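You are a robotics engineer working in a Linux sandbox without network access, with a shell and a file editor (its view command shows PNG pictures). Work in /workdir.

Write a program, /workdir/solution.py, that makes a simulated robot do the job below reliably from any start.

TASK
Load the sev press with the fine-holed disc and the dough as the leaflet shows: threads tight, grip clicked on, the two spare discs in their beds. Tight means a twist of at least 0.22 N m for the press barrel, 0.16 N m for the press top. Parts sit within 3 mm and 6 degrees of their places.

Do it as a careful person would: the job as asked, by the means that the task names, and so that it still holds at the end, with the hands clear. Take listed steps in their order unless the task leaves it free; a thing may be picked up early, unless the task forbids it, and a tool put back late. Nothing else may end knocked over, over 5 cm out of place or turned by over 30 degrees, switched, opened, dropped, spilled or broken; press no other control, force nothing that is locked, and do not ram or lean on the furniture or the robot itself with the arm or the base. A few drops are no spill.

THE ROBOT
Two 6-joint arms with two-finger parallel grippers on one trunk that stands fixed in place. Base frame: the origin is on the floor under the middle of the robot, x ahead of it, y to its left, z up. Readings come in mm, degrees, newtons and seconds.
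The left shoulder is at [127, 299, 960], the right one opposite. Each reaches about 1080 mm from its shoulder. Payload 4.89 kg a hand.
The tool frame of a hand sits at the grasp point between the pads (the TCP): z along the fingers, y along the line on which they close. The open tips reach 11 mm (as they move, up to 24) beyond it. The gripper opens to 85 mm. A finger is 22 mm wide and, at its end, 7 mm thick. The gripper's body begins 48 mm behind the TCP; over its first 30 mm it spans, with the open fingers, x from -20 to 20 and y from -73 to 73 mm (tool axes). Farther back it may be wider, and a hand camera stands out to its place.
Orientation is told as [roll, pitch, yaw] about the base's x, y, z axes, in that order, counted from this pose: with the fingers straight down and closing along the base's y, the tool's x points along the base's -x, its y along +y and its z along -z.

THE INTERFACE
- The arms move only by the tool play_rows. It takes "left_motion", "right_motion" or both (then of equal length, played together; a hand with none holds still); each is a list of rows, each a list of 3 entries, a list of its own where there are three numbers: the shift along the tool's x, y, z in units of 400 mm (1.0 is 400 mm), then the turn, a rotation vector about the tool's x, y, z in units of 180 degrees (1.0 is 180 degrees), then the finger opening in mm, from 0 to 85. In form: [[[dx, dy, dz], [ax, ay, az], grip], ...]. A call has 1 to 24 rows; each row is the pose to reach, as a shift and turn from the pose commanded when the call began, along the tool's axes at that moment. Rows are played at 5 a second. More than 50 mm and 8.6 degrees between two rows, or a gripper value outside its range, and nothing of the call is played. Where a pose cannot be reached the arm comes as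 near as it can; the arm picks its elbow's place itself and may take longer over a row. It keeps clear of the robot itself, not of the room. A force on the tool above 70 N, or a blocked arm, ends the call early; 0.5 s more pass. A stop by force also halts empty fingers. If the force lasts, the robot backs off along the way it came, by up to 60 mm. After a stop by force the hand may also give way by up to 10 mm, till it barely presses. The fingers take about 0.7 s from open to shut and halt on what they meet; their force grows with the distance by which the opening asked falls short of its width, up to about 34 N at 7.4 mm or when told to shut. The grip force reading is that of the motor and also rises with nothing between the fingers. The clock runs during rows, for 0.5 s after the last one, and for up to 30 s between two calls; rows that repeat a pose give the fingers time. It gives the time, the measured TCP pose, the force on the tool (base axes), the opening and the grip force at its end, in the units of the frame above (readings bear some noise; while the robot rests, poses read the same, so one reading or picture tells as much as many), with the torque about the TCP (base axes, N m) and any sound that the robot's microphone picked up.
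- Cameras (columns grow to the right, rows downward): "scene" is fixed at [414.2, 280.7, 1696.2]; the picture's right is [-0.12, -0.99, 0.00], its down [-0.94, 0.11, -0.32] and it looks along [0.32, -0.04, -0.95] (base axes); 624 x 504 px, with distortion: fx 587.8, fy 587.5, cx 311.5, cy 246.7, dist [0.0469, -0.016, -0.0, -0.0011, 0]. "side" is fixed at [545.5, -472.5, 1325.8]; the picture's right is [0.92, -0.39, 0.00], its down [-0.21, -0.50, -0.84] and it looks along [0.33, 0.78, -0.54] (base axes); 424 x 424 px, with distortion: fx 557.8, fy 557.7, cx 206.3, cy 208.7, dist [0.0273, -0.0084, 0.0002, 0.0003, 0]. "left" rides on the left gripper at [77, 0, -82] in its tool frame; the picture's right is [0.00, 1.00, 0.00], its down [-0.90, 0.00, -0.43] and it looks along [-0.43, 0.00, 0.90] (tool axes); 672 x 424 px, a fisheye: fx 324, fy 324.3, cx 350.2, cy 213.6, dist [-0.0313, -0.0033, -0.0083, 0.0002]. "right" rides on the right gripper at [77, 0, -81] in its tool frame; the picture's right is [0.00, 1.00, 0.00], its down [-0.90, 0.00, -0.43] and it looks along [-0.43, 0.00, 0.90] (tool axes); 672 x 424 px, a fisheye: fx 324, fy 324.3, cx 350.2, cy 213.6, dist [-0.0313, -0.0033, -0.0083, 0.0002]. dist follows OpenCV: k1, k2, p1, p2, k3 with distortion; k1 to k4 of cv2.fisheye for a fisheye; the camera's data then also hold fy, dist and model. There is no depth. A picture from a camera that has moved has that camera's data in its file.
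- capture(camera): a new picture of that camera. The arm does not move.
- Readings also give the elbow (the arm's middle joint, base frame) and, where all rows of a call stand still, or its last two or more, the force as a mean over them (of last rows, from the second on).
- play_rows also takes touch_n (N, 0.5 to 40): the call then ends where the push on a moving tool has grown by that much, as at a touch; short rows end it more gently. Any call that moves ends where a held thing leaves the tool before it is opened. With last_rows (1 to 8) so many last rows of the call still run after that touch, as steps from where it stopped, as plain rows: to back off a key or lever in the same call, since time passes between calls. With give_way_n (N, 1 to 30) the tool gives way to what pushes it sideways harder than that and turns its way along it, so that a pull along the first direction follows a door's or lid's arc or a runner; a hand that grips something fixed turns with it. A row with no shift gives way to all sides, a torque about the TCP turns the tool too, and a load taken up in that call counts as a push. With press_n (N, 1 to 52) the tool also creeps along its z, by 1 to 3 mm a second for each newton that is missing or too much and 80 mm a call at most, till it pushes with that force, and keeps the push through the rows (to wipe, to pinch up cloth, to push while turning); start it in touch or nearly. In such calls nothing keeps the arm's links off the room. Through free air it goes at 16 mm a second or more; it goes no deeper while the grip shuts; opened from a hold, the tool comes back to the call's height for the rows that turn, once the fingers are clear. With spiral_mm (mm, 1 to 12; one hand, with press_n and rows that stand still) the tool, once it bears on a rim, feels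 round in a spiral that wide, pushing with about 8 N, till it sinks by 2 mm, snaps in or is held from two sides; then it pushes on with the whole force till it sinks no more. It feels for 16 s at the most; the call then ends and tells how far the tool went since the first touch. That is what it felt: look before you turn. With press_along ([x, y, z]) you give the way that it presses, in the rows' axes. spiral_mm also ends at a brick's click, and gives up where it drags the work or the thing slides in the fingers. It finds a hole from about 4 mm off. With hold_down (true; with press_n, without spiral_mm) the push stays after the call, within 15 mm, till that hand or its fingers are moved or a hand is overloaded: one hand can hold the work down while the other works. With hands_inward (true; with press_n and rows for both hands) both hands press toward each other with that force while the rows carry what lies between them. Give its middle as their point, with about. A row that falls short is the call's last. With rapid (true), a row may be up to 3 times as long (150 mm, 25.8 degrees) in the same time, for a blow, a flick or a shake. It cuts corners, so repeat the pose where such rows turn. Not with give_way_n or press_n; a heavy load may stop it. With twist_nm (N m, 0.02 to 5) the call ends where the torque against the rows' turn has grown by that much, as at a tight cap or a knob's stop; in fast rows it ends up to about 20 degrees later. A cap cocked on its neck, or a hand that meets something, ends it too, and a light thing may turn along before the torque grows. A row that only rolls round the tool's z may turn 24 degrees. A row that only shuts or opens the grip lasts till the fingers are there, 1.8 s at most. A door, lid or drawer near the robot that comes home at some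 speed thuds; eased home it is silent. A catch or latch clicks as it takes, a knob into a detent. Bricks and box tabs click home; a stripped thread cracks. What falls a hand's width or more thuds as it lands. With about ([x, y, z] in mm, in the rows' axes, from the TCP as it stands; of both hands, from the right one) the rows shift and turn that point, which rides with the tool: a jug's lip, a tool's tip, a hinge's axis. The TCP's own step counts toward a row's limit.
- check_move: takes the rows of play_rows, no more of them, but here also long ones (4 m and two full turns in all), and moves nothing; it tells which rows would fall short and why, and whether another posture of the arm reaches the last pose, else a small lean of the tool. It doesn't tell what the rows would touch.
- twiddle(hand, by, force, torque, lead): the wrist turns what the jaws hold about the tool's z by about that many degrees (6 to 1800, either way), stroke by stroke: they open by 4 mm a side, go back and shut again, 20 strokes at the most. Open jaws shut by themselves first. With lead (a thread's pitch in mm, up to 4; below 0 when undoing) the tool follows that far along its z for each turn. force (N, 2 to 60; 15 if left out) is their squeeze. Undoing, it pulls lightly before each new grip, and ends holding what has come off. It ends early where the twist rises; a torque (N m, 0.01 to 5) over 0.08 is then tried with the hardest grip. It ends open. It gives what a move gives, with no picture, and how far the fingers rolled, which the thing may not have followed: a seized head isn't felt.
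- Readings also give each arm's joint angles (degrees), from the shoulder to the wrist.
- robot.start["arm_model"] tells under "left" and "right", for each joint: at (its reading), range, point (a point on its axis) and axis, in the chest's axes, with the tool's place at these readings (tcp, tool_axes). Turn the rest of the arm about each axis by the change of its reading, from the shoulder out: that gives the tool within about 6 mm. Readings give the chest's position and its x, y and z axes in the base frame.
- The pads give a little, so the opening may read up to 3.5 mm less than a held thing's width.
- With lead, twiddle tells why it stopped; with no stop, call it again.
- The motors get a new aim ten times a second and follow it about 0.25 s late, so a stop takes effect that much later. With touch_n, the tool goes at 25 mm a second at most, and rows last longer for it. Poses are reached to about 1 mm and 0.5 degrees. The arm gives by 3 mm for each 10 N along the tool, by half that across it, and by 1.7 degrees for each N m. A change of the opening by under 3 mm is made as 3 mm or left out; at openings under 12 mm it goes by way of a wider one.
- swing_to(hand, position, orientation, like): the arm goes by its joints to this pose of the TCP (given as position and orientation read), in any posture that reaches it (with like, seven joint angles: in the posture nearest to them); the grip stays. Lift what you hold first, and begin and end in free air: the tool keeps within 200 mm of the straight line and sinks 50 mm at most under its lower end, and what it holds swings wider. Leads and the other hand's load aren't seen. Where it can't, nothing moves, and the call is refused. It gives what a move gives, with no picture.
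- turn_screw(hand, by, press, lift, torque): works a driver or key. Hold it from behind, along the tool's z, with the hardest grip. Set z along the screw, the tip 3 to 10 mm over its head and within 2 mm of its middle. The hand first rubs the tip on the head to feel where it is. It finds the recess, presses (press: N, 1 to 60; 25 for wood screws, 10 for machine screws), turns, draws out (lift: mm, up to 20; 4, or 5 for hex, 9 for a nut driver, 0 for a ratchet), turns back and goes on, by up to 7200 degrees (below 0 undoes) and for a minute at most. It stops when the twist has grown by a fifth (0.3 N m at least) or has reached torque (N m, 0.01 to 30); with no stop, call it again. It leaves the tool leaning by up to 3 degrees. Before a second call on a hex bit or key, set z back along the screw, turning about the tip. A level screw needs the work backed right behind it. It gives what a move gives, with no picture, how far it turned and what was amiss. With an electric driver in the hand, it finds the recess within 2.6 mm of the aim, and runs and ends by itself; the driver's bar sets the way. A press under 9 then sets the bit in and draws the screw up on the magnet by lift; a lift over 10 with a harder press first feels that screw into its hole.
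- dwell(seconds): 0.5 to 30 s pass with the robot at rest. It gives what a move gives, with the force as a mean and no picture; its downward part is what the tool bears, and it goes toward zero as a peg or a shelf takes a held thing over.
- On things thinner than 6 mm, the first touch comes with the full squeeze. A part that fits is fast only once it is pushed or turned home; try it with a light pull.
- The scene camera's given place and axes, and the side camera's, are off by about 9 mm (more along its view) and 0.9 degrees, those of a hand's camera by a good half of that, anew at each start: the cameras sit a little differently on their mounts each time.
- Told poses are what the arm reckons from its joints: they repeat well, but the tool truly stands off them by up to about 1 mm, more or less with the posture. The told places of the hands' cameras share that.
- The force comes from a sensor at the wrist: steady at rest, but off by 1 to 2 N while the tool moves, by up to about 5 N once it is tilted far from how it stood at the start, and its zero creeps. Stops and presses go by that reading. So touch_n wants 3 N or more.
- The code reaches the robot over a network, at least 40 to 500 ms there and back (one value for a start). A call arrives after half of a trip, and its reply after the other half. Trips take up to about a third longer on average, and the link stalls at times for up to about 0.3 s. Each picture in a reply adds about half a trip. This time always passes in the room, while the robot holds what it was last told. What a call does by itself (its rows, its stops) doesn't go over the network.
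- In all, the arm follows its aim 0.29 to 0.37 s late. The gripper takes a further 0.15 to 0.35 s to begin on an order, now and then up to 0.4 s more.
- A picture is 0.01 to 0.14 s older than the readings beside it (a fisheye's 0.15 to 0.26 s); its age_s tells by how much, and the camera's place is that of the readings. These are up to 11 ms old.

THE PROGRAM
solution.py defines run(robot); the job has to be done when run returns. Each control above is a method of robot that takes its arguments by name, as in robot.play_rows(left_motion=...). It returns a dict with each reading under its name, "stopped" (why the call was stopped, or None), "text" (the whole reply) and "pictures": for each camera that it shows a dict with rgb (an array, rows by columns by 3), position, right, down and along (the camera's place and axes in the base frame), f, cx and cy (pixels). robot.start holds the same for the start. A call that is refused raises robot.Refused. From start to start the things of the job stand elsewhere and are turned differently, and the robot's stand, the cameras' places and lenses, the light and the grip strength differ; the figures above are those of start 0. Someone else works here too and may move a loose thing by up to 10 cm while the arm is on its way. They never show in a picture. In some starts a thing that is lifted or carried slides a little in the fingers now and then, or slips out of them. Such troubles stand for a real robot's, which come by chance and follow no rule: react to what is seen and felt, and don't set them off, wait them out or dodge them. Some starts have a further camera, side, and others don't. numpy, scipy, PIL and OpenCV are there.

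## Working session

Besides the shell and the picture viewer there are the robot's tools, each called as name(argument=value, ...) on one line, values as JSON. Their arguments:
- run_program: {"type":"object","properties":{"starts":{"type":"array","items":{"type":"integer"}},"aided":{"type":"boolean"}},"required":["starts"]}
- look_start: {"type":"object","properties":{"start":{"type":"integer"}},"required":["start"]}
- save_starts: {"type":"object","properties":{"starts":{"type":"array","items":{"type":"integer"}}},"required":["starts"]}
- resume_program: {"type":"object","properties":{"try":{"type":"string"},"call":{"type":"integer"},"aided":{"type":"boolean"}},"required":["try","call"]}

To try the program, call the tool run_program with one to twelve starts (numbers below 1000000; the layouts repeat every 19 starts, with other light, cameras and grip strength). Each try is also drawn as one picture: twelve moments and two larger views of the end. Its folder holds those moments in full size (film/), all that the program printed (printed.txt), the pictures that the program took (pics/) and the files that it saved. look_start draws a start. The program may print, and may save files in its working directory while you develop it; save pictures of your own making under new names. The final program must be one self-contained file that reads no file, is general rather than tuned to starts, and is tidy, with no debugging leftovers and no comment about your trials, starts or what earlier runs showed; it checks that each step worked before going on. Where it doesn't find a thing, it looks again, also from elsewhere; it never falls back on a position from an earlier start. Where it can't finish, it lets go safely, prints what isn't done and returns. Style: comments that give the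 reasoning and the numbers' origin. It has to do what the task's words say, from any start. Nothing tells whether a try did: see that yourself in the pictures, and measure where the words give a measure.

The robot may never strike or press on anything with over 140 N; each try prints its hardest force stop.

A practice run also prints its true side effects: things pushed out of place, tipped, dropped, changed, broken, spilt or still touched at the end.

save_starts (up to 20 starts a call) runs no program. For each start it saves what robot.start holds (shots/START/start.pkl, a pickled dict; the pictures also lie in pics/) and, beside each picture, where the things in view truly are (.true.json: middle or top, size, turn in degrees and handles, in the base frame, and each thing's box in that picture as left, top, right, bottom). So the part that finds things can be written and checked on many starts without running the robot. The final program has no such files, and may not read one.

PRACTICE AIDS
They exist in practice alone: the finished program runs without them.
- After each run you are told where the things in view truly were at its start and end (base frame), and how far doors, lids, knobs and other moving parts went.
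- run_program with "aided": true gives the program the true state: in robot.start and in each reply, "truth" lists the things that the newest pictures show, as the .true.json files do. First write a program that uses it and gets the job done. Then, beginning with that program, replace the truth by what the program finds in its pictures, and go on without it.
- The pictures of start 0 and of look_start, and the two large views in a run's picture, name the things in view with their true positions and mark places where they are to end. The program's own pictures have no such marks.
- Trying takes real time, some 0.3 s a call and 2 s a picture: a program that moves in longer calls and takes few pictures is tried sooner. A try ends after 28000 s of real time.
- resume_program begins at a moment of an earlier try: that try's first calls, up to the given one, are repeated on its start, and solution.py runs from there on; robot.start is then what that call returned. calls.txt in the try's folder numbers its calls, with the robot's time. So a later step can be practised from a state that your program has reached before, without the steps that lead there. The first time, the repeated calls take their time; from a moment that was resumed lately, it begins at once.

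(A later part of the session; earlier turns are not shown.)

```bash
cd /workdir && cat src/f_scene.py src/h_job.py | head -c 29500
```

```text
# ---------------------------------------------------------------- room for the hand

SHOULDER = vec(60, 420, 960)  # of the left arm; this and the links' lengths are from its arm_model
FULL_STRETCH = 812.0  # upper arm and forearm are 817 together
CAMERA_BOX = ((20, -25, -125), (102, 25, -72))
WRIST_RADII = vec(80, 62, 62, 62, 62)  # round the wrist's three joints, and halfway between them
FOREARM_GAP = 85.0  # at 70, the arm takes itself to be in collision and lurches into another posture


def wrist_joints(tool):
    """The middles of the left arm's three wrist joints, from the forearm out."""
    third = tool.of((0, 0, -242))
    x, y, _ = third - SHOULDER
    swing = np.arctan2(y, x) + np.arcsin(134 / max(np.hypot(x, y), 134))
    leftward = vec(-np.sin(swing), np.cos(swing), 0)
    second = third - 100 * unit(np.cross(tool.R[:, 2], leftward))
    return np.array([second + 134 * leftward, second, third])


def stretch(tool):
    return norm(wrist_joints(tool)[0] - SHOULDER)


def forearm_gap(tool):
    """From the open gripper to the axis of the first wrist joint, whose housing ends 67 mm from its middle."""
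    first, second, _ = wrist_joints(tool)
    return gap_to(hand_boxes(85), tool.into(np.linspace(first, first + 67 * unit(first - second), 6)))


def within_reach(tool):
    """The pose, drawn towards the shoulder as far as the arm's length asks."""
    while stretch(tool) > FULL_STRETCH:
        tool = tool.shifted(2 * unit((SHOULDER - tool.p) * (1, 1, 0)))
    return tool


def can_reach(point):
    """Whether the left hand gets there, leaning as far as it does for a grasp."""
    x, y, _ = point - SHOULDER
    return stretch(Pose(point, tool_axes(np.degrees(np.arctan2(y, x)), 30))) < FULL_STRETCH


def right_hand_on(point):
    """The right tool's pose for holding an upright rod there from the side, if the arm is long enough.
    Tipped down a little, the hand reaches farther, but its fingers take up more of the rod."""
    mirrored = point * (1, -1, 1)  # the arms are mirror images
    x, y, _ = mirrored - SHOULDER
    yaw = np.degrees(np.arctan2(y, x))
    for lean in (75, 70):
        axes = tool_axes(yaw, lean)
        tool = Pose(mirrored - 15 * axes[:, 2], axes)
        if stretch(tool) < FULL_STRETCH:
            return Pose(tool.p * (1, -1, 1), tool_axes(-yaw, lean))
    return None


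def surface(part):
    """Points 6 to 8 mm apart on the walls of the part's solids."""
    points = []
    for solid in part.solids:
        rim = cv2.convexHull(solid[:, :2].astype(np.float32))[:, 0]
        rim = np.vstack([rim, rim[:1]])
        length = np.r_[0, np.cumsum(norm(np.diff(rim, axis=0)))]
        x, y = (np.interp(np.arange(0, length[-1], 6), length, column) for column in rim.T)
        low, high = solid[:, 2].min(), solid[:, 2].max()
        points += [np.c_[x, y, np.full_like(x, z)] for z in np.linspace(low, high, int((high - low) / 8) + 2)]
    return np.vstack(points)


def over_stand(stand, points, margin=0.0):
    return np.all(np.abs(stand.into(points)[..., :2]) < vec(STAND_LENGTH, STAND_WIDTH) / 2 + margin, -1)


class Scene:
    """What is known to stand where."""

    def __init__(self):
        self.table = TABLE_HEIGHT
        self.poses, self.points, self.posts = {}, {}, {}
        self.edges = np.zeros((0, 3))
        self.firm_ground = []  # where things have stood; between these places is table for sure

    def note(self, part, pose):
        self.poses[part.name] = pose
        self.points[part.name] = pose.of(LEAFLET_FACE if part is LEAFLET else surface(part))

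    def note_post(self, disc, top):
        """The board runs under the posts on which the discs were seen. It is noted 2 mm low, so that the
        fingertips may come down to it."""
        self.posts[disc.name] = top
        ends = max(itertools.product(self.posts.values(), repeat=2), key=lambda pair: norm(pair[0] - pair[1]))
        plank = np.linspace(*ends, 12)[:, None] + circle(BOARD_WIDTH / 2, BOARD_HEIGHT - POST_HEIGHT - 2, corners=16)
        posts = [post + circle(POST_RADIUS, 0, corners=16) for post in self.posts.values()]
        self.points["board"] = np.vstack([*plank, *posts])

    def forget(self, part):
        self.poses.pop(part.name, None)
        self.points.pop(part.name, None)

    def shift_table(self, rise):
        self.table += rise
        self.poses = {name: pose.raised(rise) for name, pose in self.poses.items()}

    def obstacles(self, without=()):
        skipped = [part.name for part in without]
        return np.vstack([np.zeros((0, 3))] + [p for name, p in self.points.items() if name not in skipped])

    def update(self, views, parts):
        """Finds these parts anew and gives their matches. The best are taken first, and each claims its place."""
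        found = []
        for part in itertools.filterfalse(is_disc, parts):
            for tilt in {0.0, LYING_TILT.get(part.name, 0.0)}:
                found += sightings(views, part, self.table, tilt)
        if any(map(is_disc, parts)):
            found += [*disc_sightings(views, self.table + POST_HEIGHT), *disc_sightings(views, self.table)]
        wanted, matches, claimed = {part.name for part in parts}, {}, []
        self.firm_ground += list(self.points["stand"][::10])
        for match, part, pose in sorted(found, key=lambda sighting: -sighting[0]):
            place = middle(part, pose)
            free = not over_stand(self.poses["stand"], place) and all(norm((place - p)[:2]) > 35 for p, _ in claimed)
            if free and part.name in wanted - set(matches):
                matches[part.name] = match
                claimed.append((place, pose.of(body(part))))
                self.note(part, pose)
                if match > 0.75:
                    self.firm_ground += list(pose.of(body(part))[::6])
                if is_disc(part) and pose.p[2] > self.table + 1 and match > 0.75:
                    self.note_post(part, pose.p)
        self.note_others(copy.deepcopy(views), [solid for _, solid in claimed] + [self.points["stand"]])
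        return matches

    def note_others(self, views, known):
        """Whatever else is strongly coloured, such as folded clothes, is taken to be 45 mm high. Pale things,
        such as a saucer, show by their edges only; nothing is set down on those."""
        def cells(height, measure, levels, values):
            return GRID[::4, ::4][table_map(views, self.table + height, measure, levels, values)[::4, ::4] > 0.8]

        for view, solid in itertools.product(views, known):
            view.hide(solid)
        coloured = cells(25, "warmth", (-0.5, -0.4, 0.5, 0.6), (1, 0, 0, 1))
        self.points["other things"] = np.vstack([coloured + (self.table + z) * UP for z in (15, 30, 45)])
        for view, solid in itertools.product(views, known):
            view.hide(solid, margin=14)  # with its shadow
        self.edges = cells(5, "contrast", (0.025, 0.035), (0, 1))  # a bare table stays under 0.02

    def claim(self, part, pose):
        """Notes a part that was taken for some other thing."""
        self.note(part, pose)
        others = self.points["other things"]
        self.points["other things"] = others[norm((others - middle(part, pose))[:, :2]) > 75]

    def inland(self, spot):
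        """How far the spot lies within what is surely table. The table stands square to the robot to
        within a few degrees, that is 20 mm over this area."""
        ground = np.array(self.firm_ground)[:, :2]
        box = corners([np.array([ground.min(0) + 20, ground.max(0) - 20])])[0]
        return cv2.pointPolygonTest(cv2.convexHull(np.vstack([ground, box]).astype(np.float32)), tuple(spot[:2]), True)

    def free_places(self, part, poses):
        """(penalty, pose) for these resting poses at a few free spots of the table near the part."""
        here, places = middle(part, self.poses[part.name]) * (1, 1, 0), []
        others = self.obstacles([part])
        others, edges = cKDTree(others[others[:, 2] < self.table + 50, :2]), cKDTree(self.edges[:, :2])
        poses = [pose.shifted(-middle(part, pose) * (1, 1, 0)) for pose in poses]
        outlines = [pose.of(surface(part))[:, :2] for pose in poses]
        for spot in sorted(GRID[::8, ::8].reshape(-1, 3), key=lambda spot: norm(spot - here)):
            inland = self.inland(spot)
            if inland < 12 or over_stand(self.poses["stand"], spot) or len(places) > 300:
                continue
            for pose, outline in zip(poses, outlines + spot[:2]):
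                if others.query(outline)[0].min() > 13 and edges.query(outline)[0].min() > 4:
                    places.append((0.05 * norm(spot - here) + 0.25 * max(0, 60 - inland), pose.shifted(spot)))
        return places

    def clearance(self, tool, opening, obstacles, load=None):
        """The gap from the hand, its wrist and its load (points in the tool's axes) to the obstacles.
        The table counts too, but not for the fingertips."""
        bulk = np.array([CAMERA_BOX] if load is None else [CAMERA_BOX, (load.min(0), load.max(0))], float)
        near = tool.into(obstacles[norm(obstacles - tool.p) < 200])
        wrist = wrist_joints(tool)
        wrist = np.vstack([wrist, (wrist[1:] + wrist[:-1]) / 2])
        return min(gap_to(np.vstack([hand_boxes(opening), bulk]), near),
                   (norm(obstacles[::3, None] - wrist) - WRIST_RADII).min(initial=np.inf),
                   tool.of(corners(bulk))[..., 2].min() - self.table,
                   (wrist[:, 2] - WRIST_RADII).min() - self.table)

    def cost(self, tool, opening, obstacles, rise):
        """How awkward a pose is, from which the hand has to rise by so much: infinite if it won't do.
        Best is an upright, unturned hand with 25 mm of room, on an arm that is neither stretched nor
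        folded and doesn't stand out to the left of the table, where a wall may be."""
        wrist, reach = wrist_joints(tool), max(stretch(tool), stretch(tool.raised(rise)))
        last_joint = np.degrees(np.arccos(np.clip(unit(wrist[1] - wrist[2]) @ tool.R[:, 0], -1, 1)))
        straight = abs(unit(wrist[0] - wrist[1]) @ tool.R[:, 2]) > 0.88  # two wrist axes nearly in line
        if reach > FULL_STRETCH or stretch(tool) < 300 or max(last_joint, abs(tool.yaw)) > 162 or straight:
            return np.inf
        gap = self.clearance(tool, opening, obstacles)
        if gap < 1.5 or forearm_gap(tool) < FOREARM_GAP:
            return np.inf
        excess = max(0, reach - 785) + max(0, 380 - stretch(tool)) / 3 + max(0, wrist[0, 1] - 670)
        return 200 / min(gap, 25) + 0.6 * (180 - tool.tilt) + 0.03 * abs(tool.yaw) + 0.4 * excess

    def clear_over(self, tool, room, opening, load=None):
        """The pose, brought within reach and so much higher that the hand has this room."""
        while self.clearance(within_reach(tool), opening, self.obstacles(), load) < room:
            tool = tool.raised(8)
        return within_reach(tool)

    def route(self, start, goal, opening, load=None):
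        """Up, across and down, at the least height that leaves 15 mm of room. A leaning hand that would
        pass too near the forearm goes across upright."""
        obstacles, stops = self.obstacles(), [start, goal]
        if min(map(forearm_gap, line(start, goal, 28))) < FOREARM_GAP - 5:
            stops[1:1] = [Pose(stop.p, tool_axes(stop.yaw)) for stop in stops]
        way = [pose for leg in zip(stops, stops[1:]) for pose in line(*leg, 28)]
        lowest = max(start.p[2], goal.p[2])
        for z in np.arange(lowest, max(lowest, self.table + 330) + 1, 10):
            across = [within_reach(pose.at_height(z)) for pose in way]
            if all(self.clearance(pose, opening, obstacles, load) > 15 for pose in across):
                # Each corner is in twice, so that the arm doesn't cut it.
                return line(start, across[0], 20)[1:] + across + line(across[-1], goal, 20)
        raise Trouble("there is no free way for the hand")


# ---------------------------------------------------------------- the job

# Heights above the ring's underside. Each thread first bears 6 mm (three turns) short of its seat.
THREAD_TRAVEL = 6.0
TOP_SKIRT, GRIP_SOCKET = 11.0, 12.5  # how far each goes over what it is put on
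BARREL_SEAT = LIP_HEIGHT + DISC_HEIGHT
BARREL_RIM = BARREL_SEAT + BARREL_HEIGHT
PLUNGER_SEAT = BARREL_SEAT + DOUGH_HEIGHT
PLUNGER_LEFT_AT = PLUNGER_SEAT + 12  # clear of the dough, even if the rod has slid in the jaws
ROD_TIP = PLUNGER_SEAT + PLUNGER_HEIGHT
TOP_SEAT, GRIP_SEAT = BARREL_RIM - TOP_SKIRT, ROD_TIP - GRIP_SOCKET
ROD_HOLD = TOP_SEAT + TOP_HEIGHT + 16  # where a 22 mm finger fits between top and grip
# Twice what counts as tight (0.22 and 0.16 N m), since the reading includes friction elsewhere.
BARREL_TORQUE, TOP_TORQUE = 0.5, 0.38

# `felt`: only the action can tell that it worked, by a torque or a click; the check then adds to that.
Step = namedtuple("Step", "name action check felt", defaults=(False,))


class Job(Worker):
    """The leaflet's steps. Each has an action, and a check that looks or feels whether it worked."""

    def __init__(self, robot):
        super().__init__(robot)
        self.right = Hand(robot, "right")
        self.barrel_end = None  # the one that points up, if that is known
        self.stand_home = None

    def in_stand(self, x, depth):
        return self.scene.poses["stand"] @ upright((x, 0, STAND_HEIGHT - depth))

    def in_press(self, height):
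        return self.scene.poses["ring"].raised(height)

    def disc_seat(self, kind):
        """The disc's pose in its seat, and the height of the rim round it."""
        if kind in BED_X:
            return self.in_stand(BED_X[kind], BED_DEPTH), self.in_stand(0, 0).p[2]
        return self.in_press(LIP_HEIGHT), self.in_press(RING_HEIGHT).p[2]

    # ---- checks

    def seat_views(self, part, seat):
        self.scene.points["seat"] = seat.of(surface(part))
        views = self.inspect(seat.p + body(part)[:, 2].max() * UP)
        del self.scene.points["seat"]
        return views

    def accept(self, part, pose):
        if part in self.loose:
            self.loose.remove(part)
            self.fitted.append(part)
        self.scene.note(part, pose)

    def check_seat(self, part, seat, buried=0.0, slack=2.2):
        """Sees that the part is at its seat's height, and takes the press's axis from it."""
        views, shape = self.seat_views(part, seat), above(part, buried)
        pose, match = fit(views, shape, next(search(views, shape, [seat], 3 + slack, ways=np.eye(3))), SHIFT)
        if match < 0.5 or abs(pose.p[2] - seat.p[2]) > slack:
            self.check_stand(views)
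            raise Trouble(f"the {part.name} is not in its place")
        self.accept(part, pose.at_height(seat.p[2]))
        self.scene.note(RING, pose.at_height(self.scene.poses["ring"].p[2]))

    def check_disc(self, kind):
        """Feels that the disc lies flat in its seat. The bare seat is 2.4 mm lower; a disc that rides on
        the rim is as much higher at its middle, and is nudged in."""
        disc, (seat, rim) = DISCS[kind], self.disc_seat(kind)
        self.check_stand([self.look_from(Pose(seat.p + 75 * UP, tool_axes(0)), 10)])
        excess = self.feel_top(seat.p + DISC_HEIGHT * UP)
        if excess > 1.6:
            self.centre_disc(seat.at_height(rim).p)
            excess = self.feel_top(seat.p + DISC_HEIGHT * UP)
        self.hand.lift(25, step=8)
        if not -1.3 <= excess <= 1.6:
            raise Trouble(f"the {disc.name} is not in its place")
        self.accept(disc, seat)
        if disc.period:
            self.align_disc(disc, seat)

    def dough_is_down(self):
        """Looks down the bore for the dough's upper end. The hand is beside it, which needs no more reach."""
        seat, axes = self.in_press(BARREL_SEAT), tool_axes(90)
        self.scene.points["seat"] = self.in_press(BARREL_RIM - 30).of(surface(DOUGH))  # it might have stuck
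        view = self.look_from(Pose(self.in_press(BARREL_RIM + 45).p - CAMERA_PLACE[0] * axes[:, 0], axes), 10)
        del self.scene.points["seat"]
        _, match = locate([view], Part("dough's end", [circle(19.5, DOUGH_HEIGHT - 1)]), seat, 3)
        return match > 0.45  # the empty bore matches about 0.3

    def check_dough(self):
        if not (self.dough_is_down() or (self.unwedge_dough() and self.dough_is_down())):
            raise Trouble("the dough is not in its place")
        self.accept(DOUGH, self.in_press(BARREL_SEAT))

    # ---- actions

    def lay_disc(self, kind):
        """The jaws don't fit in a seat with the disc, so they stop over the rim and let it down from
        there. They open no wider than the seat, and so guide it."""
        hand, (seat, rim) = self.hand, self.disc_seat(kind)
        target = self.fetch(DISCS[kind], seat.at_height(rim + 2), 22)
        tool = self.tool_at(target)
        tool = tool.raised(rim - tips_height(tool, hand.width))
        hand.move(tool.raised(5), step=5)
        hand.settle(tool.raised(1), self.in_hand.p, within=0.45)
        self.release(3.2)
        hand.lift(10)

    def centre_disc(self, point):
        """Shuts the jaws to the seat's width, just over its rim, along two ways."""
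        hand = self.hand
        for yaw in (-45, 45):
            tool = Pose(point + (tip_reach(50) + 0.7) * UP, tool_axes(yaw))
            self.travel(tool.raised(25))
            hand.open_to(75)
            if not hand.move(tool, step=3, touch_n=3):
                hand.open_to(50)
                hand.open_to(56)

    def align_disc(self, disc, seat):
        """Turns a disc, with the fingertips on its face, till it lies like the pattern drawn in its bed."""
        hand = self.hand
        for _ in range(3):
            view = self.look_from(Pose(seat.p + 50 * UP, tool_axes(0)), 10)
            read, pose, _ = read_disc(view, locate([view], disc, seat, 2)[0])
            error = wrap(pose.yaw - seat.yaw, disc.period)
            if read is not disc or abs(error) < 3.5:
                return
            tool = Pose(seat.p + (DISC_HEIGHT + tip_reach(25)) * UP, tool_axes(0))
            hand.open_to(25)  # as far out on the face as the tips fit
            hand.settle(tool.raised(4))
            hand.lower_to(tool.p[2] - 3)
            hand.play([hand.aim] * 4, press_n=5)
            hand.move(hand.aim.spun(-error), sweep=2, press_n=5)
            hand.lift(25)

    def seat_ring(self):
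        self.insert(self.fetch(RING, self.in_stand(POCKET_X, POCKET_DEPTH), 28), POCKET_DEPTH)
        self.release(10)

    def try_top_on_barrel(self):
        """Tries the top on the standing barrel, without turning it, and puts it back. On the barrel's
        upper end its thread bears; on the other end it sinks on."""
        barrel = self.confirm(BARREL, self.inspect(self.scene.poses["barrel"].p + BARREL_HEIGHT * UP))
        bearing = barrel.raised(BARREL_HEIGHT - TOP_SKIRT + THREAD_TRAVEL)
        short = self.insert(self.fetch(TOP, bearing, 22, DEEP_TOP_HOLD, [BARREL]), TOP_SKIRT - THREAD_TRAVEL)
        self.barrel_end = "upper" if short > -3 else "lower"
        self.hand.lift(28, step=3)
        self.put_down(self.taken_from)

    def set_barrel(self):
        """The barrel's ends look alike and both fit the ring, but only one takes the top."""
        self.find(TOP)
        if is_lying(BARREL, self.find(BARREL)):
            self.barrel_end = None
            self.stand_up(BARREL)
        if not self.barrel_end:
            self.try_top_on_barrel()
        if self.barrel_end == "lower":
            self.barrel_end = None
            self.lay_down(BARREL)
            self.stand_up(BARREL, [True])
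            self.barrel_end = "upper"
        bearing = BARREL_SEAT + THREAD_TRAVEL
        self.insert(self.fetch(BARREL, self.in_press(bearing), 25), RING_HEIGHT - bearing)
        self.release()

    def load_dough(self):
        # The rim would wedge the tips shut on the dough, so they stop 4 mm above it.
        depth = HOLDS["dough"].height - HOLDS["dough"].past - 7
        target = self.fetch(DOUGH, self.in_press(BARREL_RIM - depth), depth + 20)
        extra = self.in_press(BARREL_RIM + 7).p[2] - tips_height(self.tool_at(target), self.hand.width)
        self.insert(target.raised(extra), depth - extra)
        self.release()

    def unwedge_dough(self):
        """Tells whether the dough sticks at a slant in the barrel's mouth. If so, the jaws shut to the
        bore's width along that slant, which rights it without squeezing it."""
        hand, mouth = self.hand, self.in_press(BARREL_RIM)
        pose, match = wedged_in(self.seat_views(DOUGH, mouth), DOUGH, mouth.p)
        offset = middle(DOUGH, pose) - mouth.p
        if match < LEAST_MATCH or is_lying(DOUGH, pose) or norm(offset[:2]) > 20:
            return False
        tool = Pose(mouth.p + (max(offset[2], 3) + 2 + tip_reach(44)) * UP, tool_axes(wrap(pose.heading + 90, 180)))
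        round_it = tool.shifted(offset * (1, 1, 0))
        self.travel(within_reach(round_it.at_height(hand.pose.p[2])))
        if not hand.move(round_it, step=3, touch_n=3):
            hand.move(tool, step=2)
            hand.open_to(44)
            hand.open_to(60)
        hand.lift(45)
        return True

    def set_plunger(self):
        """Two mm down the bore it becomes a push fit, of about 10 N."""
        target = self.fetch(PLUNGER, self.in_press(BARREL_RIM - 2), 22)
        self.insert(target, 3)
        self.hand.push_to(self.tool_at(target).p[2] + 2 - BARREL_RIM + PLUNGER_LEFT_AT, 25)
        self.release(28)

    def push_plunger(self):
        left_to_go = self.feel_top(self.in_press(PLUNGER_LEFT_AT + PLUNGER_HEIGHT).p) + PLUNGER_LEFT_AT - PLUNGER_SEAT
        self.hand.push_to(self.hand.pose.p[2] - left_to_go, 25)

    def set_top(self):
        to_tip = ROD_TIP - TOP_SEAT - THREAD_TRAVEL
        target = self.fetch(TOP, self.in_press(TOP_SEAT + THREAD_TRAVEL), to_tip + 16)
        self.insert(target.raised(to_tip - TOP_SKIRT - 10), 10)
        self.hand.lower_to(self.tool_at(target).p[2] + 9, step=4)
        self.insert(target, TOP_SKIRT - THREAD_TRAVEL)
        self.release()

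    def set_grip(self):
        self.hand.snapped = False
        self.insert(self.fetch(GRIP, self.in_press(GRIP_SEAT), GRIP_SOCKET + 16), GRIP_SOCKET)
        self.release()

    def bring_stand_into_reach(self):
        """If the rod is beyond the right arm's reach, slides the stand nearer by the shortest free way."""
        stand, rod = self.scene.poses["stand"], self.in_press(ROD_HOLD).p
        if right_hand_on(rod):
            return
        self.stand_home = self.stand_home or stand
        others = self.scene.obstacles(self.fitted)
        others = others[~over_stand(stand, others, 5)]
        for distance, way in itertools.product(range(8, 120, 4), [*stand.R.T[:2], *-stand.R.T[:2]]):
            if right_hand_on(rod + (distance - 6) * way) and not over_stand(stand, others - distance * way).any():
                self.push_stand(distance * way)
                return self.check_seat(GRIP, self.in_press(GRIP_SEAT))
        raise Trouble("the right hand cannot reach the rod")

    def return_stand(self):
        way_back = self.stand_home.p - self.scene.poses["stand"].p if self.stand_home else np.zeros(3)
        if norm(way_back) > 8:
            self.push_stand(way_back)
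            self.check_seat(GRIP, self.in_press(GRIP_SEAT - 1))

    def click_grip(self):
        """The click takes more force than the plunger's fit and the dough bear, so the right hand holds
        the rod against it."""
        left, right = self.hand, self.right
        if left.snapped:
            return
        self.bring_stand_into_reach()
        tool = right_hand_on(self.in_press(ROD_HOLD).p)
        if not tool:
            raise Trouble("the right hand cannot reach the rod")
        before, rest = tool.shifted(-70 * tool.R[:, 2]), right.aim
        self.feel_top(self.in_press(GRIP_SEAT + GRIP_HEIGHT).p)
        lowest = left.pose.p[2] - 7  # the plunger springs back by 5 mm, no more
        right.opening = 40
        try:
            if right.move(before, step=30, sweep=6) or right.move(tool, step=4, touch_n=8):
                raise Trouble("the right hand met something")
            right.open_to(0)
            if abs(right.width - HOLDS["plunger"].width) > 3:
                raise Trouble("the right hand missed the rod")
            while not left.snapped and left.pose.p[2] > lowest and left.force[2] < 50:
                self.squeeze_between_hands(2.3)
            self.squeeze_between_hands(-left.force[2])
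        finally:
            right.open_to(40)
            left.lift(30)
            right.move(before, step=8)
            right.move(rest, step=30, sweep=6)
        if not left.snapped:
            raise Trouble("the grip does not click")

    def squeeze_between_hands(self, force):
        """Adds this force, the left hand down and the right up. An arm gives 0.65 mm a newton along its
        tool and 0.24 across it, so the rod stays where it is."""
        left, right, shares = self.hand, self.right, force * vec(0.4, 0.8, 1, 1)
        reply = left.robot.play_rows(left_motion=left.rows([left.aim.raised(-0.65 * share) for share in shares]),
                                     right_motion=right.rows([right.aim.raised(0.24 * share) for share in shares]))
        left.read(reply)
        right.read(reply)

    # ---- the order

    def steps(self):
        def disc(kind):
            return lambda: self.lay_disc(kind), lambda: self.check_disc(kind)

        def at(part, height, **options):
            return lambda: self.check_seat(part, self.in_press(height), **options)

        return [
            Step("finding the stand", self.calibrate, lambda: None, True),
            Step("star disc into its bed", *disc("star")),
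            Step("slotted disc into its bed", *disc("slotted")),
            Step("ring into the stand", self.seat_ring,
                 lambda: self.check_seat(RING, self.in_stand(POCKET_X, POCKET_DEPTH), POCKET_DEPTH)),
            Step("fine-holed disc into the ring", *disc("fine-holed")),
            Step("barrel into the ring", self.set_barrel, at(BARREL, BARREL_SEAT + THREAD_TRAVEL, buried=7)),
            Step("barrel screwed tight", lambda: self.screw_on(BARREL, BARREL_TORQUE),
                 at(BARREL, BARREL_SEAT, buried=13), True),
            Step("dough into the barrel", self.load_dough, self.check_dough),
            Step("plunger into the barrel", self.set_plunger, at(PLUNGER, PLUNGER_LEFT_AT, buried=6, slack=11)),
            Step("plunger down onto the dough", self.push_plunger, at(PLUNGER, PLUNGER_SEAT, buried=6, slack=3.5)),
            Step("top over the rod", self.set_top, at(TOP, TOP_SEAT + THREAD_TRAVEL)),
            Step("top screwed tight", lambda: self.screw_on(TOP, TOP_TORQUE), at(TOP, TOP_SEAT), True),
            Step("grip onto the rod", self.set_grip, at(GRIP, GRIP_SEAT)),
            Step("grip clicked on", self.click_grip, at(GRIP, GRIP_SEAT - 1), True),
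            Step("stand back in its place", self.return_stand, lambda: None, True)]

    def goes_well(self, name, deed):
        try:
            deed()
        except (Trouble, self.hand.robot.Refused) as trouble:
            print(f"{name}: {trouble}")
            self.let_go()
            if isinstance(trouble, StandMoved):
                self.goes_well(name, self.refind_stand)
            if isinstance(trouble, NoRoom):
                self.goes_well(name, functools.partial(self.make_room, trouble.part))
            return False
        return True

    def attempt(self, step):
        """Up to eight tries. The check follows trouble too: a part may have slipped into its very seat."""
        for _ in range(8):
            if (self.goes_well(step.name, step.action) or not step.felt) and self.goes_well(step.name, step.check):
                return True
        return False


def run(robot):
    job = Job(robot)
    job.right.move(Pose(vec(480, -330, 1080), tool_axes(0)), step=40)  # beside its shoulder, out of the way
    steps = job.steps()
    while steps and job.attempt(steps[0]):
        steps.pop(0)
    with contextlib.suppress(Trouble):
        job.travel(Pose(vec(600, 400, job.scene.table + 300), tool_axes(0)))
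    print("Not done: " + "; ".join(step.name for step in steps) if steps else "The sev press is loaded.")
```

```bash
cd /workdir && cat src/g_work.py | head -c 29800
```

```text
# ---------------------------------------------------------------- taking, carrying and fitting

# How a part is held: the jaws' reading, the height on the part's axis that comes between the pads,
# and how far the tips reach past that point.
Hold = namedtuple("Hold", "width height past")
HOLDS = {"ring": Hold(56.3, 14.5, 4),  # by its round neck, clear of the six-sided foot
         "barrel": Hold(49.5, 90, 15),  # any deeper, and its rim would meet the knuckles
         "dough": Hold(37.4, 42, 10),  # 3 mm short of its width; see `pinch`
         "plunger": Hold(12, 97, 12),
         "top": Hold(57.3, 12, 2.5),  # barely, since the rod comes up through it towards the palm
         "grip": Hold(41.6, 25, 10),
         **{disc.name: Hold(48.8, 1.2, 3.2) for disc in DISCS.values()}}
LYING_HOLDS = {"barrel": Hold(49.5, 66, 8), "dough": Hold(37.4, 33, 7), "plunger": Hold(12, 62, 7),
               "top": Hold(57.3, 7, 8), "grip": Hold(41.6, 25, 8)}
OTHER_LYING_HEIGHTS = {"barrel": (40, 88, 17), "dough": (15, 45), "plunger": (42, 24, 85)}  # for tight spots
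DEEP_TOP_HOLD = Hold(57.3, 8, 5)  # for when there is no rod
Grasp = namedtuple("Grasp", "hold yaw lean flipped aside", defaults=(0, False, 0))  # aside: off the pads' middle

# Place, yaw and lean of the tool for seeing the table's working area from 300 mm above it.
VIEWPOINTS = [((700, 400), 0, 0), ((700, 100), 0, 0), ((870, 130), 0, 10), ((880, 400), 0, 5)]
OTHER_VIEWPOINTS = [((790, 440), -70, -10), ((780, 230), -70, -5), ((760, 100), 70, -5), ((760, 440), 70, 0)]
# Where a part that has caught on a rim is tried next; the seats have about 0.9 mm of play.
FEELING_OFFSETS = np.vstack([circle(1.0, 0, corners=6), circle(2.0, 0, corners=12)])
PITCH = 2.0  # of both threads
LOADED_STAND_CENTRE = (-25, 0, 14)  # the press, in the pocket, weighs nearly as much as the stand
STAND_RECESSES = STAND._replace(solids=[])  # these are sharp, while its outer edges are rounded


def as_grasped(part, pose, grasp):
    """The same part in the same place; end for end if the grasp is flipped, and turned like the hand if
    it is round and stands."""
    if grasp.flipped:
        return end_for_end(part, pose)
    if part.period or is_lying(part, pose):
        return pose
    return Pose(pose.p, pose.tipping @ (tool_axes(grasp.yaw) if pose.tilt > 90 else turn(grasp.yaw * UP)))


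def lying_hold(part):
    if part.name not in LYING_HOLDS:
        raise Trouble(f"the {part.name} cannot be set upright")
    return LYING_HOLDS[part.name]


def jaw_gap(hold):
    """The opening with which the jaws go round a part; more round the soft dough and the thin rod."""
    return hold.width + (14 if hold.width > 40 else 22)


def fingertips_at(point, yaw, lean):
    """The tool's pose that puts the tips of the shut fingers at the point."""
    axes = tool_axes(yaw, lean)
    return Pose(point - tip_reach(0) * axes[:, 2], axes)


class Worker:
    """The left hand's skills."""

    def __init__(self, robot):
        self.hand, self.scene = Hand(robot, "left"), Scene()
        self.loose = [*DISCS.values(), RING, BARREL, DOUGH, PLUNGER, TOP, GRIP]
        self.fitted = [STAND]
        self.held = None  # the part in the hand
        self.in_hand = self.as_taken = None  # its pose in the tool's axes, now and at first
        self.taken_from = None  # where it stood
        self.failed_yaw = {}  # of each part's last grasp that didn't hold
        self.let_go_at = {}  # where each part was when it last left the hand
        self.overrun = np.zeros(3)  # how far the hand went on after what stopped it

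    # ---- moving and looking

    def load(self):
        return self.in_hand.of(body(self.held)) if self.held else None

    def travel(self, goal):
        hand, start = self.hand, self.hand.pose
        stopped = hand.play(self.scene.route(start, goal, max(hand.width, hand.opening), self.load()))
        way = (hand.pose.p - start.p) * (1, 1, 0)
        self.overrun = unit(way) * min(norm(way), 45 if stopped else 0)  # a stop comes 0.3 s late
        if stopped or norm(hand.pose.p - goal.p) > 8:
            raise Trouble(f"the hand did not arrive ({stopped})")

    def look_from(self, tool, room):
        """A picture with the open hand at that pose, or so much higher that it has this room."""
        if self.scene.clearance(self.hand.pose, 85, self.scene.obstacles()) < 4:
            self.hand.lift(25, step=8)  # the fingers have no room to open down there
        self.hand.opening = 85
        self.travel(self.scene.clear_over(tool, room, 85))
        return self.hand.look()

    def overview(self, viewpoints, height=300.0):
        return [self.look_from(Pose(vec(*place, self.scene.table + height), tool_axes(yaw, lean)), 18)
                for place, yaw, lean in viewpoints]

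    def inspect(self, point, yaws=(-60, 60)):
        """Close views from unlike sides, beginning with the nearest."""
        yaws = sorted(yaws, key=lambda yaw: abs(yaw - self.hand.pose.yaw))
        return [self.look_from(Pose(point + 45 * UP, tool_axes(yaw)), 18) for yaw in yaws]

    def calibrate(self):
        """Fits the stand and the camera's mount together. Views with the hand turned both ways show the
        mount's shift, views from two heights its tilt. The high ones also tell where it is safe to go low.
        Sight hardly tells the table's height from the camera's, so that is felt."""
        self.hand.mount[:6], self.scene = 0, Scene()
        far = self.overview(VIEWPOINTS)
        try:
            stand = find_stand(far)
        except Trouble:
            far = self.overview(OTHER_VIEWPOINTS)
            stand = find_stand(far)
        x, y, _ = stand.p
        views = self.overview([((x, y + 17), 90, 0), ((x - 40, y), 0, 20), ((x, y - 17), -90, 0)], 200)
        stand, match = calibrate_roughly(far + views, stand)
        if match < 0.75:
            raise Trouble("the views of the stand disagree")
        self.scene.table = stand.p[2]
        self.scene.note(STAND, stand)
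        self.scene.update(far, [*self.loose, LEAFLET])
        views += self.inspect(stand.p + (STAND_HEIGHT + 10) * UP, (-90, 0, 90))
        flat_spot = stand.of((np.mean([*BED_X.values()]), 32, STAND_HEIGHT))
        excess = self.feel_top(flat_spot)
        self.hand.lift(25)
        stand, match = fit(far + views, STAND_RECESSES, stand.raised(excess), SLIDE_SPIN, (8, 6, 4, 3, 2, 2), True)
        if match < 0.7 or abs(excess) > 6:
            raise Trouble("the views of the stand disagree")
        self.scene.shift_table(stand.p[2] - self.scene.table)
        self.scene.note(STAND, stand)

    def hide(self, views, parts):
        for view, part in itertools.product(views, parts):
            if part.name in self.scene.poses:
                view.hide(self.scene.points[part.name])

    def find(self, part):
        """The part's pose. If that isn't known, the table is looked over, from other sides too."""
        for viewpoints in (VIEWPOINTS, OTHER_VIEWPOINTS):
            if part.name not in self.scene.poses:
                self.survey(part, self.overview(viewpoints))
        if part.name not in self.scene.poses:
            raise Trouble(f"the {part.name} is not to be seen")
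        return self.scene.poses[part.name]

    def survey(self, part, views):
        """Finds the loose parts anew. This one may have fallen and lie anyhow, so each place where it
        might be gets a close look, till one leaves no doubt."""
        scene = self.scene
        self.check_stand(views)
        spots = [middle(part, scene.poses.pop(part.name))] if part.name in scene.update(views, self.loose) else []
        if part.name in self.let_go_at:
            spots.append(self.let_go_at[part.name])
        self.hide(views, [*self.loose, LEAFLET] + [STAND] * (part is GRIP))  # the stand is reddish too
        spots += [spot for spot in stray_spots(views, part, scene.table) if can_reach(spot)][:3]
        best, looked_at = LEAST_MATCH, []
        for spot in spots:
            if best < 0.76 and can_reach(spot) and all(norm((spot - other)[:2]) > 25 for other in looked_at):
                looked_at.append(spot)
                match, pose = self.look_closely(part, spot)
                if match > best:
                    best = match
                    scene.claim(part, pose)

    def look_closely(self, part, spot):
        """The best match and pose of the part near a spot."""
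        scene, points = self.scene, self.scene.obstacles([part])
        levels = list(scene.table + vec(0, BOARD_HEIGHT, POST_HEIGHT, STAND_HEIGHT))
        highest = points[norm((points - spot)[:, :2]) < 45, 2].max(initial=levels[-1])
        levels += [highest] * int(highest > levels[-1] + 5)
        views = self.inspect(vec(*spot[:2], highest + body(part)[:, 2].max() + 10), (-80, 0, 80))
        self.hide(views, [other for other in self.loose + self.fitted[1:] if other is not part and not is_disc(other)])
        for match, pose in fallen_poses(views, part, spot, levels):
            if not is_disc(part):
                return match + faintness(part, pose), pose
            read, pose, likeness = max((read_disc(view, pose) for view in views), key=lambda guess: guess[2])
            if read is part and likeness > 0.3:
                return match, pose
        return 0.0, None

    def check_stand(self, views):
        """Sees that the stand is where it was, to within what a single view errs."""
        old = self.scene.poses["stand"]
        self.hide(views, self.fitted[1:])
        pose, match = locate(views, STAND, old)
        if match < 0.5 or norm(pose.p - old.p) > 4 or abs(wrap(pose.yaw - old.yaw)) > 2.5:
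            raise StandMoved("the stand is not where it was")

    def refind_stand(self):
        """Finds the stand from afar, and then closely. What is fitted has gone along with it."""
        views, old = self.overview(VIEWPOINTS), self.scene.poses["stand"]
        guesses = [old, *likely_places(views, STAND, resting(STAND, self.scene.table), 3)]
        pose, match = max((locate(views, STAND, g) for g in guesses if abs(wrap(g.yaw - old.yaw)) < 90),
                          key=lambda found: found[1])
        if match > 0.5:
            self.move_stand(pose)
            views = self.inspect(pose.p + (STAND_HEIGHT + 10) * UP, (-90, 0, 90))
            self.hide(views, self.fitted[1:])
            pose, match = locate(views, STAND, pose)
        if match < LEAST_MATCH:
            raise Trouble("the stand is not to be seen")
        self.move_stand(pose)

    def move_stand(self, pose):
        change = pose @ self.scene.poses["stand"].inverse()
        for part in self.fitted:
            self.scene.note(part, change @ self.scene.poses[part.name])

    # ---- taking a part

    def tool_for(self, part, pose, grasp):
        """The tool's pose for a grasp. Over a lying part the yaw counts from its axis."""
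        hold, lean = grasp.hold, np.radians(grasp.lean)
        point = as_grasped(part, pose, grasp).of((0, 0, hold.height))
        corner = hold.past * np.cos(lean) + 11 * abs(np.sin(lean))  # of a tip, below that point
        if is_lying(part, pose):
            axes = tool_axes(wrap(grasp.yaw + pose.heading), grasp.lean)
        else:
            axes = pose.tipping @ tool_axes(grasp.yaw, grasp.lean)
            point[2] += 0 if is_disc(part) else corner - hold.past
        floor = pose.of(body(part))[:, 2].min() - DISC_HEIGHT * is_disc(part)  # a disc is drawn by its upper face
        if not (is_disc(part) and abs(floor - self.scene.table - POST_HEIGHT) < 0.5):  # a post is narrower
            point[2] = max(point[2], floor + 0.3 + corner)
        return Pose(point - axes @ (grasp.aside, 0, tip_reach(hold.width) - hold.past), axes)

    def plan(self, part, grasps, targets, rise, receivers=()):
        """The least awkward pair of a grasp and one of the (penalty, pose) at which the part may end."""
        pose, opening = self.scene.poses[part.name], jaw_gap(grasps[0].hold)
        round_part, round_target = self.scene.obstacles([part]), self.scene.obstacles([part, *receivers])
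        tools = [self.tool_for(part, pose, grasp) for grasp in grasps]
        # The hand comes straight down, so its jaws have to be nearly level.
        costs = vec(*(self.scene.cost(t, opening, round_part, 45) if abs(t.R[2, 1]) < 0.15 else np.inf for t in tools))
        costs += [4 * abs(grasp.aside) for grasp in grasps]
        if part.name in self.failed_yaw:
            costs += [15 * np.cos(np.radians(tool.yaw - self.failed_yaw[part.name])) ** 2 for tool in tools]
        least, best = np.inf, None
        for index in np.argsort(costs):
            tool_on_part = as_grasped(part, pose, grasps[index]).inverse() @ tools[index]
            for penalty, target in targets:
                if costs[index] + penalty + 8 < least:  # no pose costs less than 8
                    total = costs[index] + penalty + self.scene.cost(target @ tool_on_part, opening, round_target, rise)
                    if total < least:
                        least, best = total, (grasps[index], target)
        if best is None:
            raise NoRoom(part)
        return best

    def confirm(self, part, views):
        """Notes where the part is now, since it may have been moved."""
        pose, match = locate(views, part, self.scene.poses.pop(part.name))
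        if is_disc(part):
            read, pose, likeness = read_disc(views[0], pose)
            match *= read is part and likeness > 0.3
        if match + faintness(part, pose) < LEAST_MATCH - 0.1:  # less will do where it is expected
            raise Trouble(f"the {part.name} is not where it was")
        self.scene.note(part, pose)
        return pose

    def take(self, part, grasp):
        hand = self.hand
        hover = self.tool_for(part, self.scene.poses[part.name], grasp)
        pose = self.confirm(part, [self.look_from(hover.at_height(self.scene.points[part.name][:, 2].max() + 42), 8)])
        tool = self.tool_for(part, pose, grasp)
        hand.opening = jaw_gap(grasp.hold)
        hand.move(within_reach(tool.at_height(hand.pose.p[2])), step=2)
        if hand.move(tool.raised(4), step=5, touch_n=5):
            raise Trouble(f"the hand met something over the {part.name}")
        # The tips reach 3 mm farther as they shut on a disc. From a touch they so come to bear on what
        # it lies on with 7 N, which keeps both of them from riding over its thin edge.
        if is_disc(part) and hand.lower_to(tool.p[2] - 4):
            pose = pose.at_height(hand.pose.p[2] - tip_reach(hand.width)) if pose.tilt < 1 else pose
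            tool = tool.at_height(hand.pose.p[2])
        hand.move(tool)
        self.grip(part, grasp.hold)
        self.taken_from = as_grasped(part, pose, grasp)
        in_hand = hand.pose.inverse() @ self.taken_from
        self.in_hand = in_hand.shifted(in_hand.of((0, 0, grasp.hold.height)) * (0, -1, 0))  # the jaws centre it
        self.held, self.as_taken = part, self.in_hand
        self.scene.forget(part)
        if hand.lift(12):
            raise Trouble(f"the {part.name} did not come up")

    def grip(self, part, hold):
        hand = self.hand
        if part is DOUGH:
            firm = self.pinch(hold.width)
        else:
            hand.open_to(hold.width - 9)  # 7.4 mm short gives the full force
            firm = not hand.stopped and abs(hand.width - hold.width) < 3.5 and hand.squeeze > 1
        if not firm:
            self.failed_yaw[part.name] = hand.pose.yaw
            hand.open_to(jaw_gap(hold))
            raise Trouble(f"the jaws did not get hold of the {part.name}")

    def pinch(self, opening):
        """Closes lightly on the dough and tells whether that will bear its weight, which takes 1.4 N. It
        is spoilt when squeezed to under 30 mm, and stalled jaws go up to 7.4 mm past the opening asked."""
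        for _ in range(3):
            self.hand.open_to(opening + 10)
            self.hand.ease_shut(opening)
            if self.hand.mean_squeeze() > 1.4:
                return True
        return False

    def fetch(self, part, seat, rise, hold=None, receivers=None):
        """Takes the part in a way that suits its seat, and carries it to so far above that. Gives the seat,
        turned as the part is."""
        if self.find(part).tilt > 135:
            self.lay_down(part)
            self.scene.poses.pop(part.name)  # it settles on its side in its own way
        if is_lying(part, self.find(part)):
            self.stand_up(part)
        tilt = self.find(part).tilt
        if tilt > 90:
            raise Trouble(f"the {part.name} is upside down")
        # Leaning lengthens the reach by 4 mm a degree. A flat disc is too thin for that.
        leans = (0, -15, 15, -25, 25) if tilt > 25 else (0,) if is_disc(part) else (0, 10, 20, 30)
        grasps = [Grasp(hold or HOLDS[part.name], yaw, lean, aside=aside) for yaw in range(-150, 151, 10)
                  for lean in leans for aside in ((0, -7, 7) if is_disc(part) else (0,))]
        targets = [(0, seat.spun(angle)) for angle in range(0, 360, part.period or 20)]
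        grasp, target = self.plan(part, grasps, targets, rise, receivers or self.fitted)
        self.take(part, grasp)
        self.carry(target, rise)
        return target

    def stand_up(self, part, ends=None):
        """Takes a lying part with the hand leaning one way and sets it on end by leaning the other way."""
        grasps = [Grasp(lying_hold(part), yaw, lean, flipped) for yaw in (0, 180)
                  for lean in (-60, -55, -45, -30, 30) for flipped in ends or {False, part.name in ENDS_ALIKE}]
        poses = [upright(self.scene.table * UP, yaw) for yaw in range(0, 360, 30)]
        self.tip_over(part, grasps, self.scene.free_places(part, poses))

    def lay_down(self, part):
        """The first half of turning a part over, since near the table the hand can lean through 90
        degrees only. The part is laid where the grasp for the second half has room too."""
        scene, hold, flipped = self.scene, lying_hold(part), part.name in ENDS_ALIKE
        lying = resting(part, scene.table, 86 if part is TOP else 90)[0]  # the top's boss would tip it back
        others, targets = scene.obstacles([part]), []
        second = [Grasp(hold, yaw + 180 * flipped, lean, flipped) for yaw, lean in ((180, 30), (0, -50))]
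        for penalty, pose in scene.free_places(part, [lying.spun(yaw) for yaw in range(0, 360, 30)]):
            penalty += min(scene.cost(self.tool_for(part, pose, grasp), jaw_gap(hold), others, 45) for grasp in second)
            targets += [(penalty, pose), (penalty, pose @ upright((0, 0, 0), 180))]
        if is_lying(part, scene.poses[part.name]):
            grasps = [Grasp(hold._replace(height=height), yaw, lean) for yaw in (0, 180) for lean in range(-48, 49, 8)
                      for height in (hold.height, *OTHER_LYING_HEIGHTS.get(part.name, ()))]
        else:
            grasps = [Grasp(hold, yaw, lean) for yaw in range(-150, 151, 30) for lean in (-60, -55, -45, 30, 45)]
        self.tip_over(part, grasps, targets)

    def tip_over(self, part, grasps, targets):
        grasp, target = self.plan(part, grasps, targets, 60)
        self.take(part, grasp)
        self.put_down(target)

    def make_room(self, part):
        """Gets a part out of a tight spot. If it lies, an upright hand may still have room to lift it out."""
        try:
            with contextlib.suppress(NoRoom):
                if is_lying(part, self.scene.poses[part.name]):
                    return self.lay_down(part)
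            self.shove(part)
        finally:
            self.scene.poses.pop(part.name, None)

    def plan_shove(self, part):
        """The pose of the shut fingers and the shift that takes the part farthest from the things round it."""
        scene = self.scene
        centre, points, others = middle(part, scene.poses[part.name]), scene.points[part.name], scene.obstacles([part])
        floor = points[:, 2].min()
        walls, best = cKDTree(others[others[:, 2] > floor + 3, :2]), (-np.inf, None, None)
        for way, distance, yaw in itertools.product(circle(1, 0, corners=24), (20, 35, 50), range(-90, 91, 30)):
            room = walls.query(np.linspace(centre, centre + distance * way, 6)[:, :2])[0]
            behind = -12 if is_disc(part) else ((centre - points) @ way).max() + 16
            tool = fingertips_at(np.minimum(centre, (np.inf, np.inf, floor + 18)) - behind * way, yaw, 0)
            shift = (distance + 6 * (behind > 0)) * way  # with the gap from the fingers to the part
            if room.min() > room[0] - 2 and room[-1] > best[0] and scene.inland(centre + distance * way) > 12:
                worth = room[-1] - max(scene.cost(t, 0, others, 40) for t in (tool, tool.shifted(shift))) / 10
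                best = max(best, (worth, tool, shift), key=lambda choice: choice[0])
        if best[1] is None:
            raise Trouble(f"the {part.name} cannot be freed")
        return best[1:]

    def shove(self, part):
        """Slides a part into the open: a disc by pressing on its face, anything else from behind."""
        hand, (tool, shift) = self.hand, self.plan_shove(part)
        self.travel(self.scene.clear_over(tool.raised(40), 17, hand.width))
        hand.open_to(0)
        if is_disc(part):
            hand.lower_to(tool.p[2] - 10, step=3)
            hand.play([hand.aim] * 4, press_n=4)
            hand.move(hand.aim.shifted(shift), step=2.5, press_n=4)
        elif not hand.lower_to(tool.p[2], step=3):
            hand.move(hand.aim.shifted(shift), step=2.5, touch_n=5)
        hand.lift(40)

    # ---- with a part in the hand

    def holding(self):
        hand = self.hand
        if self.held is DOUGH:
            return hand.squeeze > 0.7 or hand.mean_squeeze() > 0.5
        return self.held and hand.squeeze > 1 and hand.width > hand.opening + 3

    def tool_at(self, target):
        """The tool's pose that puts the held part at the target."""
        return target @ self.in_hand.inverse()

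    def check_hold(self):
        """Feels that the part is still held and looks how. Gives the view, without the part."""
        hand, part = self.hand, self.held
        if not self.holding():
            raise Trouble(f"the {part.name} has slipped out")
        view = hand.look()
        self.in_hand = slid_to(view, SQUEEZED_DOUGH if part is DOUGH else part, hand.pose, self.in_hand)
        view.hide((hand.pose @ self.in_hand).of(body(part)))
        return view

    def carry(self, target, height):
        """Brings the held part to so far above the target. It stays low till it is a hand's span from
        there: from a height, a part that slips out would bounce off the table."""
        hand, goal = self.hand, within_reach(self.tool_at(target.raised(height)))
        way = (goal.p - hand.pose.p) * (1, 1, 0)
        if goal.p[2] > hand.pose.p[2] + 80 and norm(way) > 150:
            near = goal.shifted(-110 * unit(way)).at_height(hand.pose.p[2] + 10)
            self.travel(self.scene.clear_over(near, 17, hand.width, self.load()))
        self.travel(goal)
        view = self.check_hold()
        if over_stand(self.scene.poses["stand"], target.p):
            self.check_stand([view])

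    def insert(self, target, depth):
        """Lowers the held part into a seat of that depth, and gives how far above its target it ends.
        Where it catches on the rim, it is lifted and tried a little aside: rubbing would drag the light
        stand along."""
        hand = self.hand
        spins = (0, 3.5, -3.5) if self.held.period else (0,)  # the jaws may have turned it as they shut
        for count, trial in enumerate([*map(target.spun, spins), *map(target.shifted, FEELING_OFFSETS)]):
            tool = self.tool_at(trial)
            hand.settle(tool.raised(depth + 3), self.in_hand.p)
            if self.holding():
                hand.lower_to(tool.p[2] - (3 if self.held is DOUGH else 5))
            short = hand.pose.p[2] - tool.p[2]
            if short < depth / 2 and self.holding():
                return short
            hand.lift(3)
            if count % 6 == 0 or not self.holding():
                self.check_hold()
        raise Trouble(f"the {self.held.name} does not go in")

    def put_down(self, target):
        """The hand takes the pose that was planned, even if the part has slid since: no other is known to
        have room. A part that is set down a little askew settles by itself."""
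        hand, part = self.hand, self.held
        self.carry(target @ self.as_taken.inverse() @ self.in_hand, 22)
        left_to_go = hand.pose.of(self.load())[:, 2].min() - target.of(body(part))[:, 2].min()
        tool = hand.aim.raised(-left_to_go)
        if not hand.move(tool.raised(7), step=5, touch_n=5):
            # The lightly held dough slides in the jaws sooner than it is felt.
            hand.lower_to(tool.p[2] - (2 if part is DOUGH else 6))
        if not (hand.stopped or part is DOUGH) or not self.holding():
            raise Trouble(f"the {part.name} was not set down")
        self.scene.note(part, target.shifted((hand.pose.of(self.in_hand.p) - target.p) * (1, 1, 0)))
        self.release()

    def release(self, by=14.0):
        self.let_go_at[self.held.name] = middle(self.held, self.hand.pose @ self.in_hand) - self.overrun
        self.hand.open_to(self.hand.width + by)
        self.held = None

    def let_go(self):
        """After trouble: puts what is still held back where it stood, or failing that, right below."""
        if self.holding():
            with contextlib.suppress(Trouble):
                self.put_down(self.taken_from)
        if self.holding():
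            self.hand.lower_to(self.scene.table, step=3)
        if self.held:
            self.release()

    # ---- turning and pushing

    def screw_on(self, part, torque):
        """Turns a part that rests on its thread clockwise till it is tight."""
        hand, hold = self.hand, HOLDS[part.name]
        tool = self.tool_for(part, self.scene.poses[part.name], Grasp(hold, 150))
        hand.opening = jaw_gap(hold)
        self.travel(within_reach(tool.at_height(hand.pose.p[2])))
        if hand.move(tool.raised(3), step=5, touch_n=5):
            raise Trouble(f"the hand met something over the {part.name}")
        for _ in range(8):  # three turns seat it, and it may take one more to catch the thread
            hand.settle(tool)
            self.grip(part, hold)
            height = hand.pose.p[2]
            # The thread runs at 0.04 N m; a regrip alone changes the reading by up to 0.1.
            seated = hand.move(hand.aim.spun(-250), sweep=6, press_n=5, twist_nm=0.14)
            tool = tool.raised(-np.clip(height - hand.pose.p[2], 0, PITCH * 250 / 360))
            tight = seated and self.tighten(torque)
            hand.open_to(jaw_gap(hold))
            hand.lift(3)  # takes back the push
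            if tight:
                return
        raise Trouble(f"the {part.name} does not tighten")

    def tighten(self, torque):
        """Turns on in small steps and reads the torque at rest. It climbs slowly over the last 25
        degrees of a thread, then by 0.1 N m a degree."""
        hand = self.hand
        end = max(hand.pose.yaw - 70, -155)
        while hand.torque[2] < torque and hand.pose.yaw > end:
            angle = -4 if hand.torque[2] < 0.18 else -1.5
            hand.play([hand.aim.spun(angle / 2)] + [hand.aim.spun(angle)] * 2)
        return hand.torque[2] >= torque

    def feel_top(self, point):
        """Sets the shut fingertips on what should end at this point. Gives how much higher they meet it;
        they go 8 mm lower at most."""
        hand = self.hand
        tools = [fingertips_at(point, 0, lean) for lean in (0, 3, 6, 10)]
        tool = next((t for t in tools if stretch(t.raised(10)) < FULL_STRETCH), tools[-1])
        self.travel(within_reach(tool.raised(32)))
        hand.open_to(0)
        if not hand.move(tool.raised(6), step=5, touch_n=3):
            hand.lower_to(tool.p[2] - 8)
        return hand.pose.p[2] - tool.p[2]

    def push_stand(self, shift):
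        """Slides the stand along one of its axes with the shut fingers. They push towards its centre of
        weight, so that it hardly turns."""
        hand, scene, stand = self.hand, self.scene, self.scene.poses["stand"]
        inward = max([*np.eye(3)[:2], *-np.eye(3)[:2]], key=lambda axis: stand.R @ axis @ shift)
        way = stand.R @ inward
        shift = way * (way @ shift)
        face = stand.of(np.where(inward, -inward * (STAND_LENGTH, STAND_WIDTH, 0) / 2, LOADED_STAND_CENTRE))
        tools = [fingertips_at(face - 24 * way, yaw, lean)
                 for yaw in range(-150, 151, 15) for lean in range(-30, 31, 15)]
        near, far = scene.obstacles() - 10 * way, scene.obstacles(self.fitted) - shift
        costs = [scene.cost(tool, 0, np.vstack([near, far]), 40) for tool in tools]
        if min(costs) == np.inf:
            raise Trouble("there is no room to push the stand")
        tool = tools[np.argmin(costs)]
        self.travel(within_reach(tool.at_height(hand.pose.p[2])))
        hand.open_to(0)
        self.travel(tool.raised(30))
        if hand.lower_to(tool.p[2], force=5, step=4) or not hand.move(tool.shifted(25 * way), step=2, touch_n=3):
            raise Trouble("the fingers did not come to the stand's side")
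        hand.move(hand.aim.shifted(shift + 6 * way), step=2.5)  # the arm gives 6 mm before the stand slides
        self.move_stand(stand.shifted(shift))
        hand.move(hand.aim.shifted(-15 * way), step=4)
        self.travel(within_reach(hand.pose.at_height(stand.p[2] + 260)))
        self.refind_stand()
```

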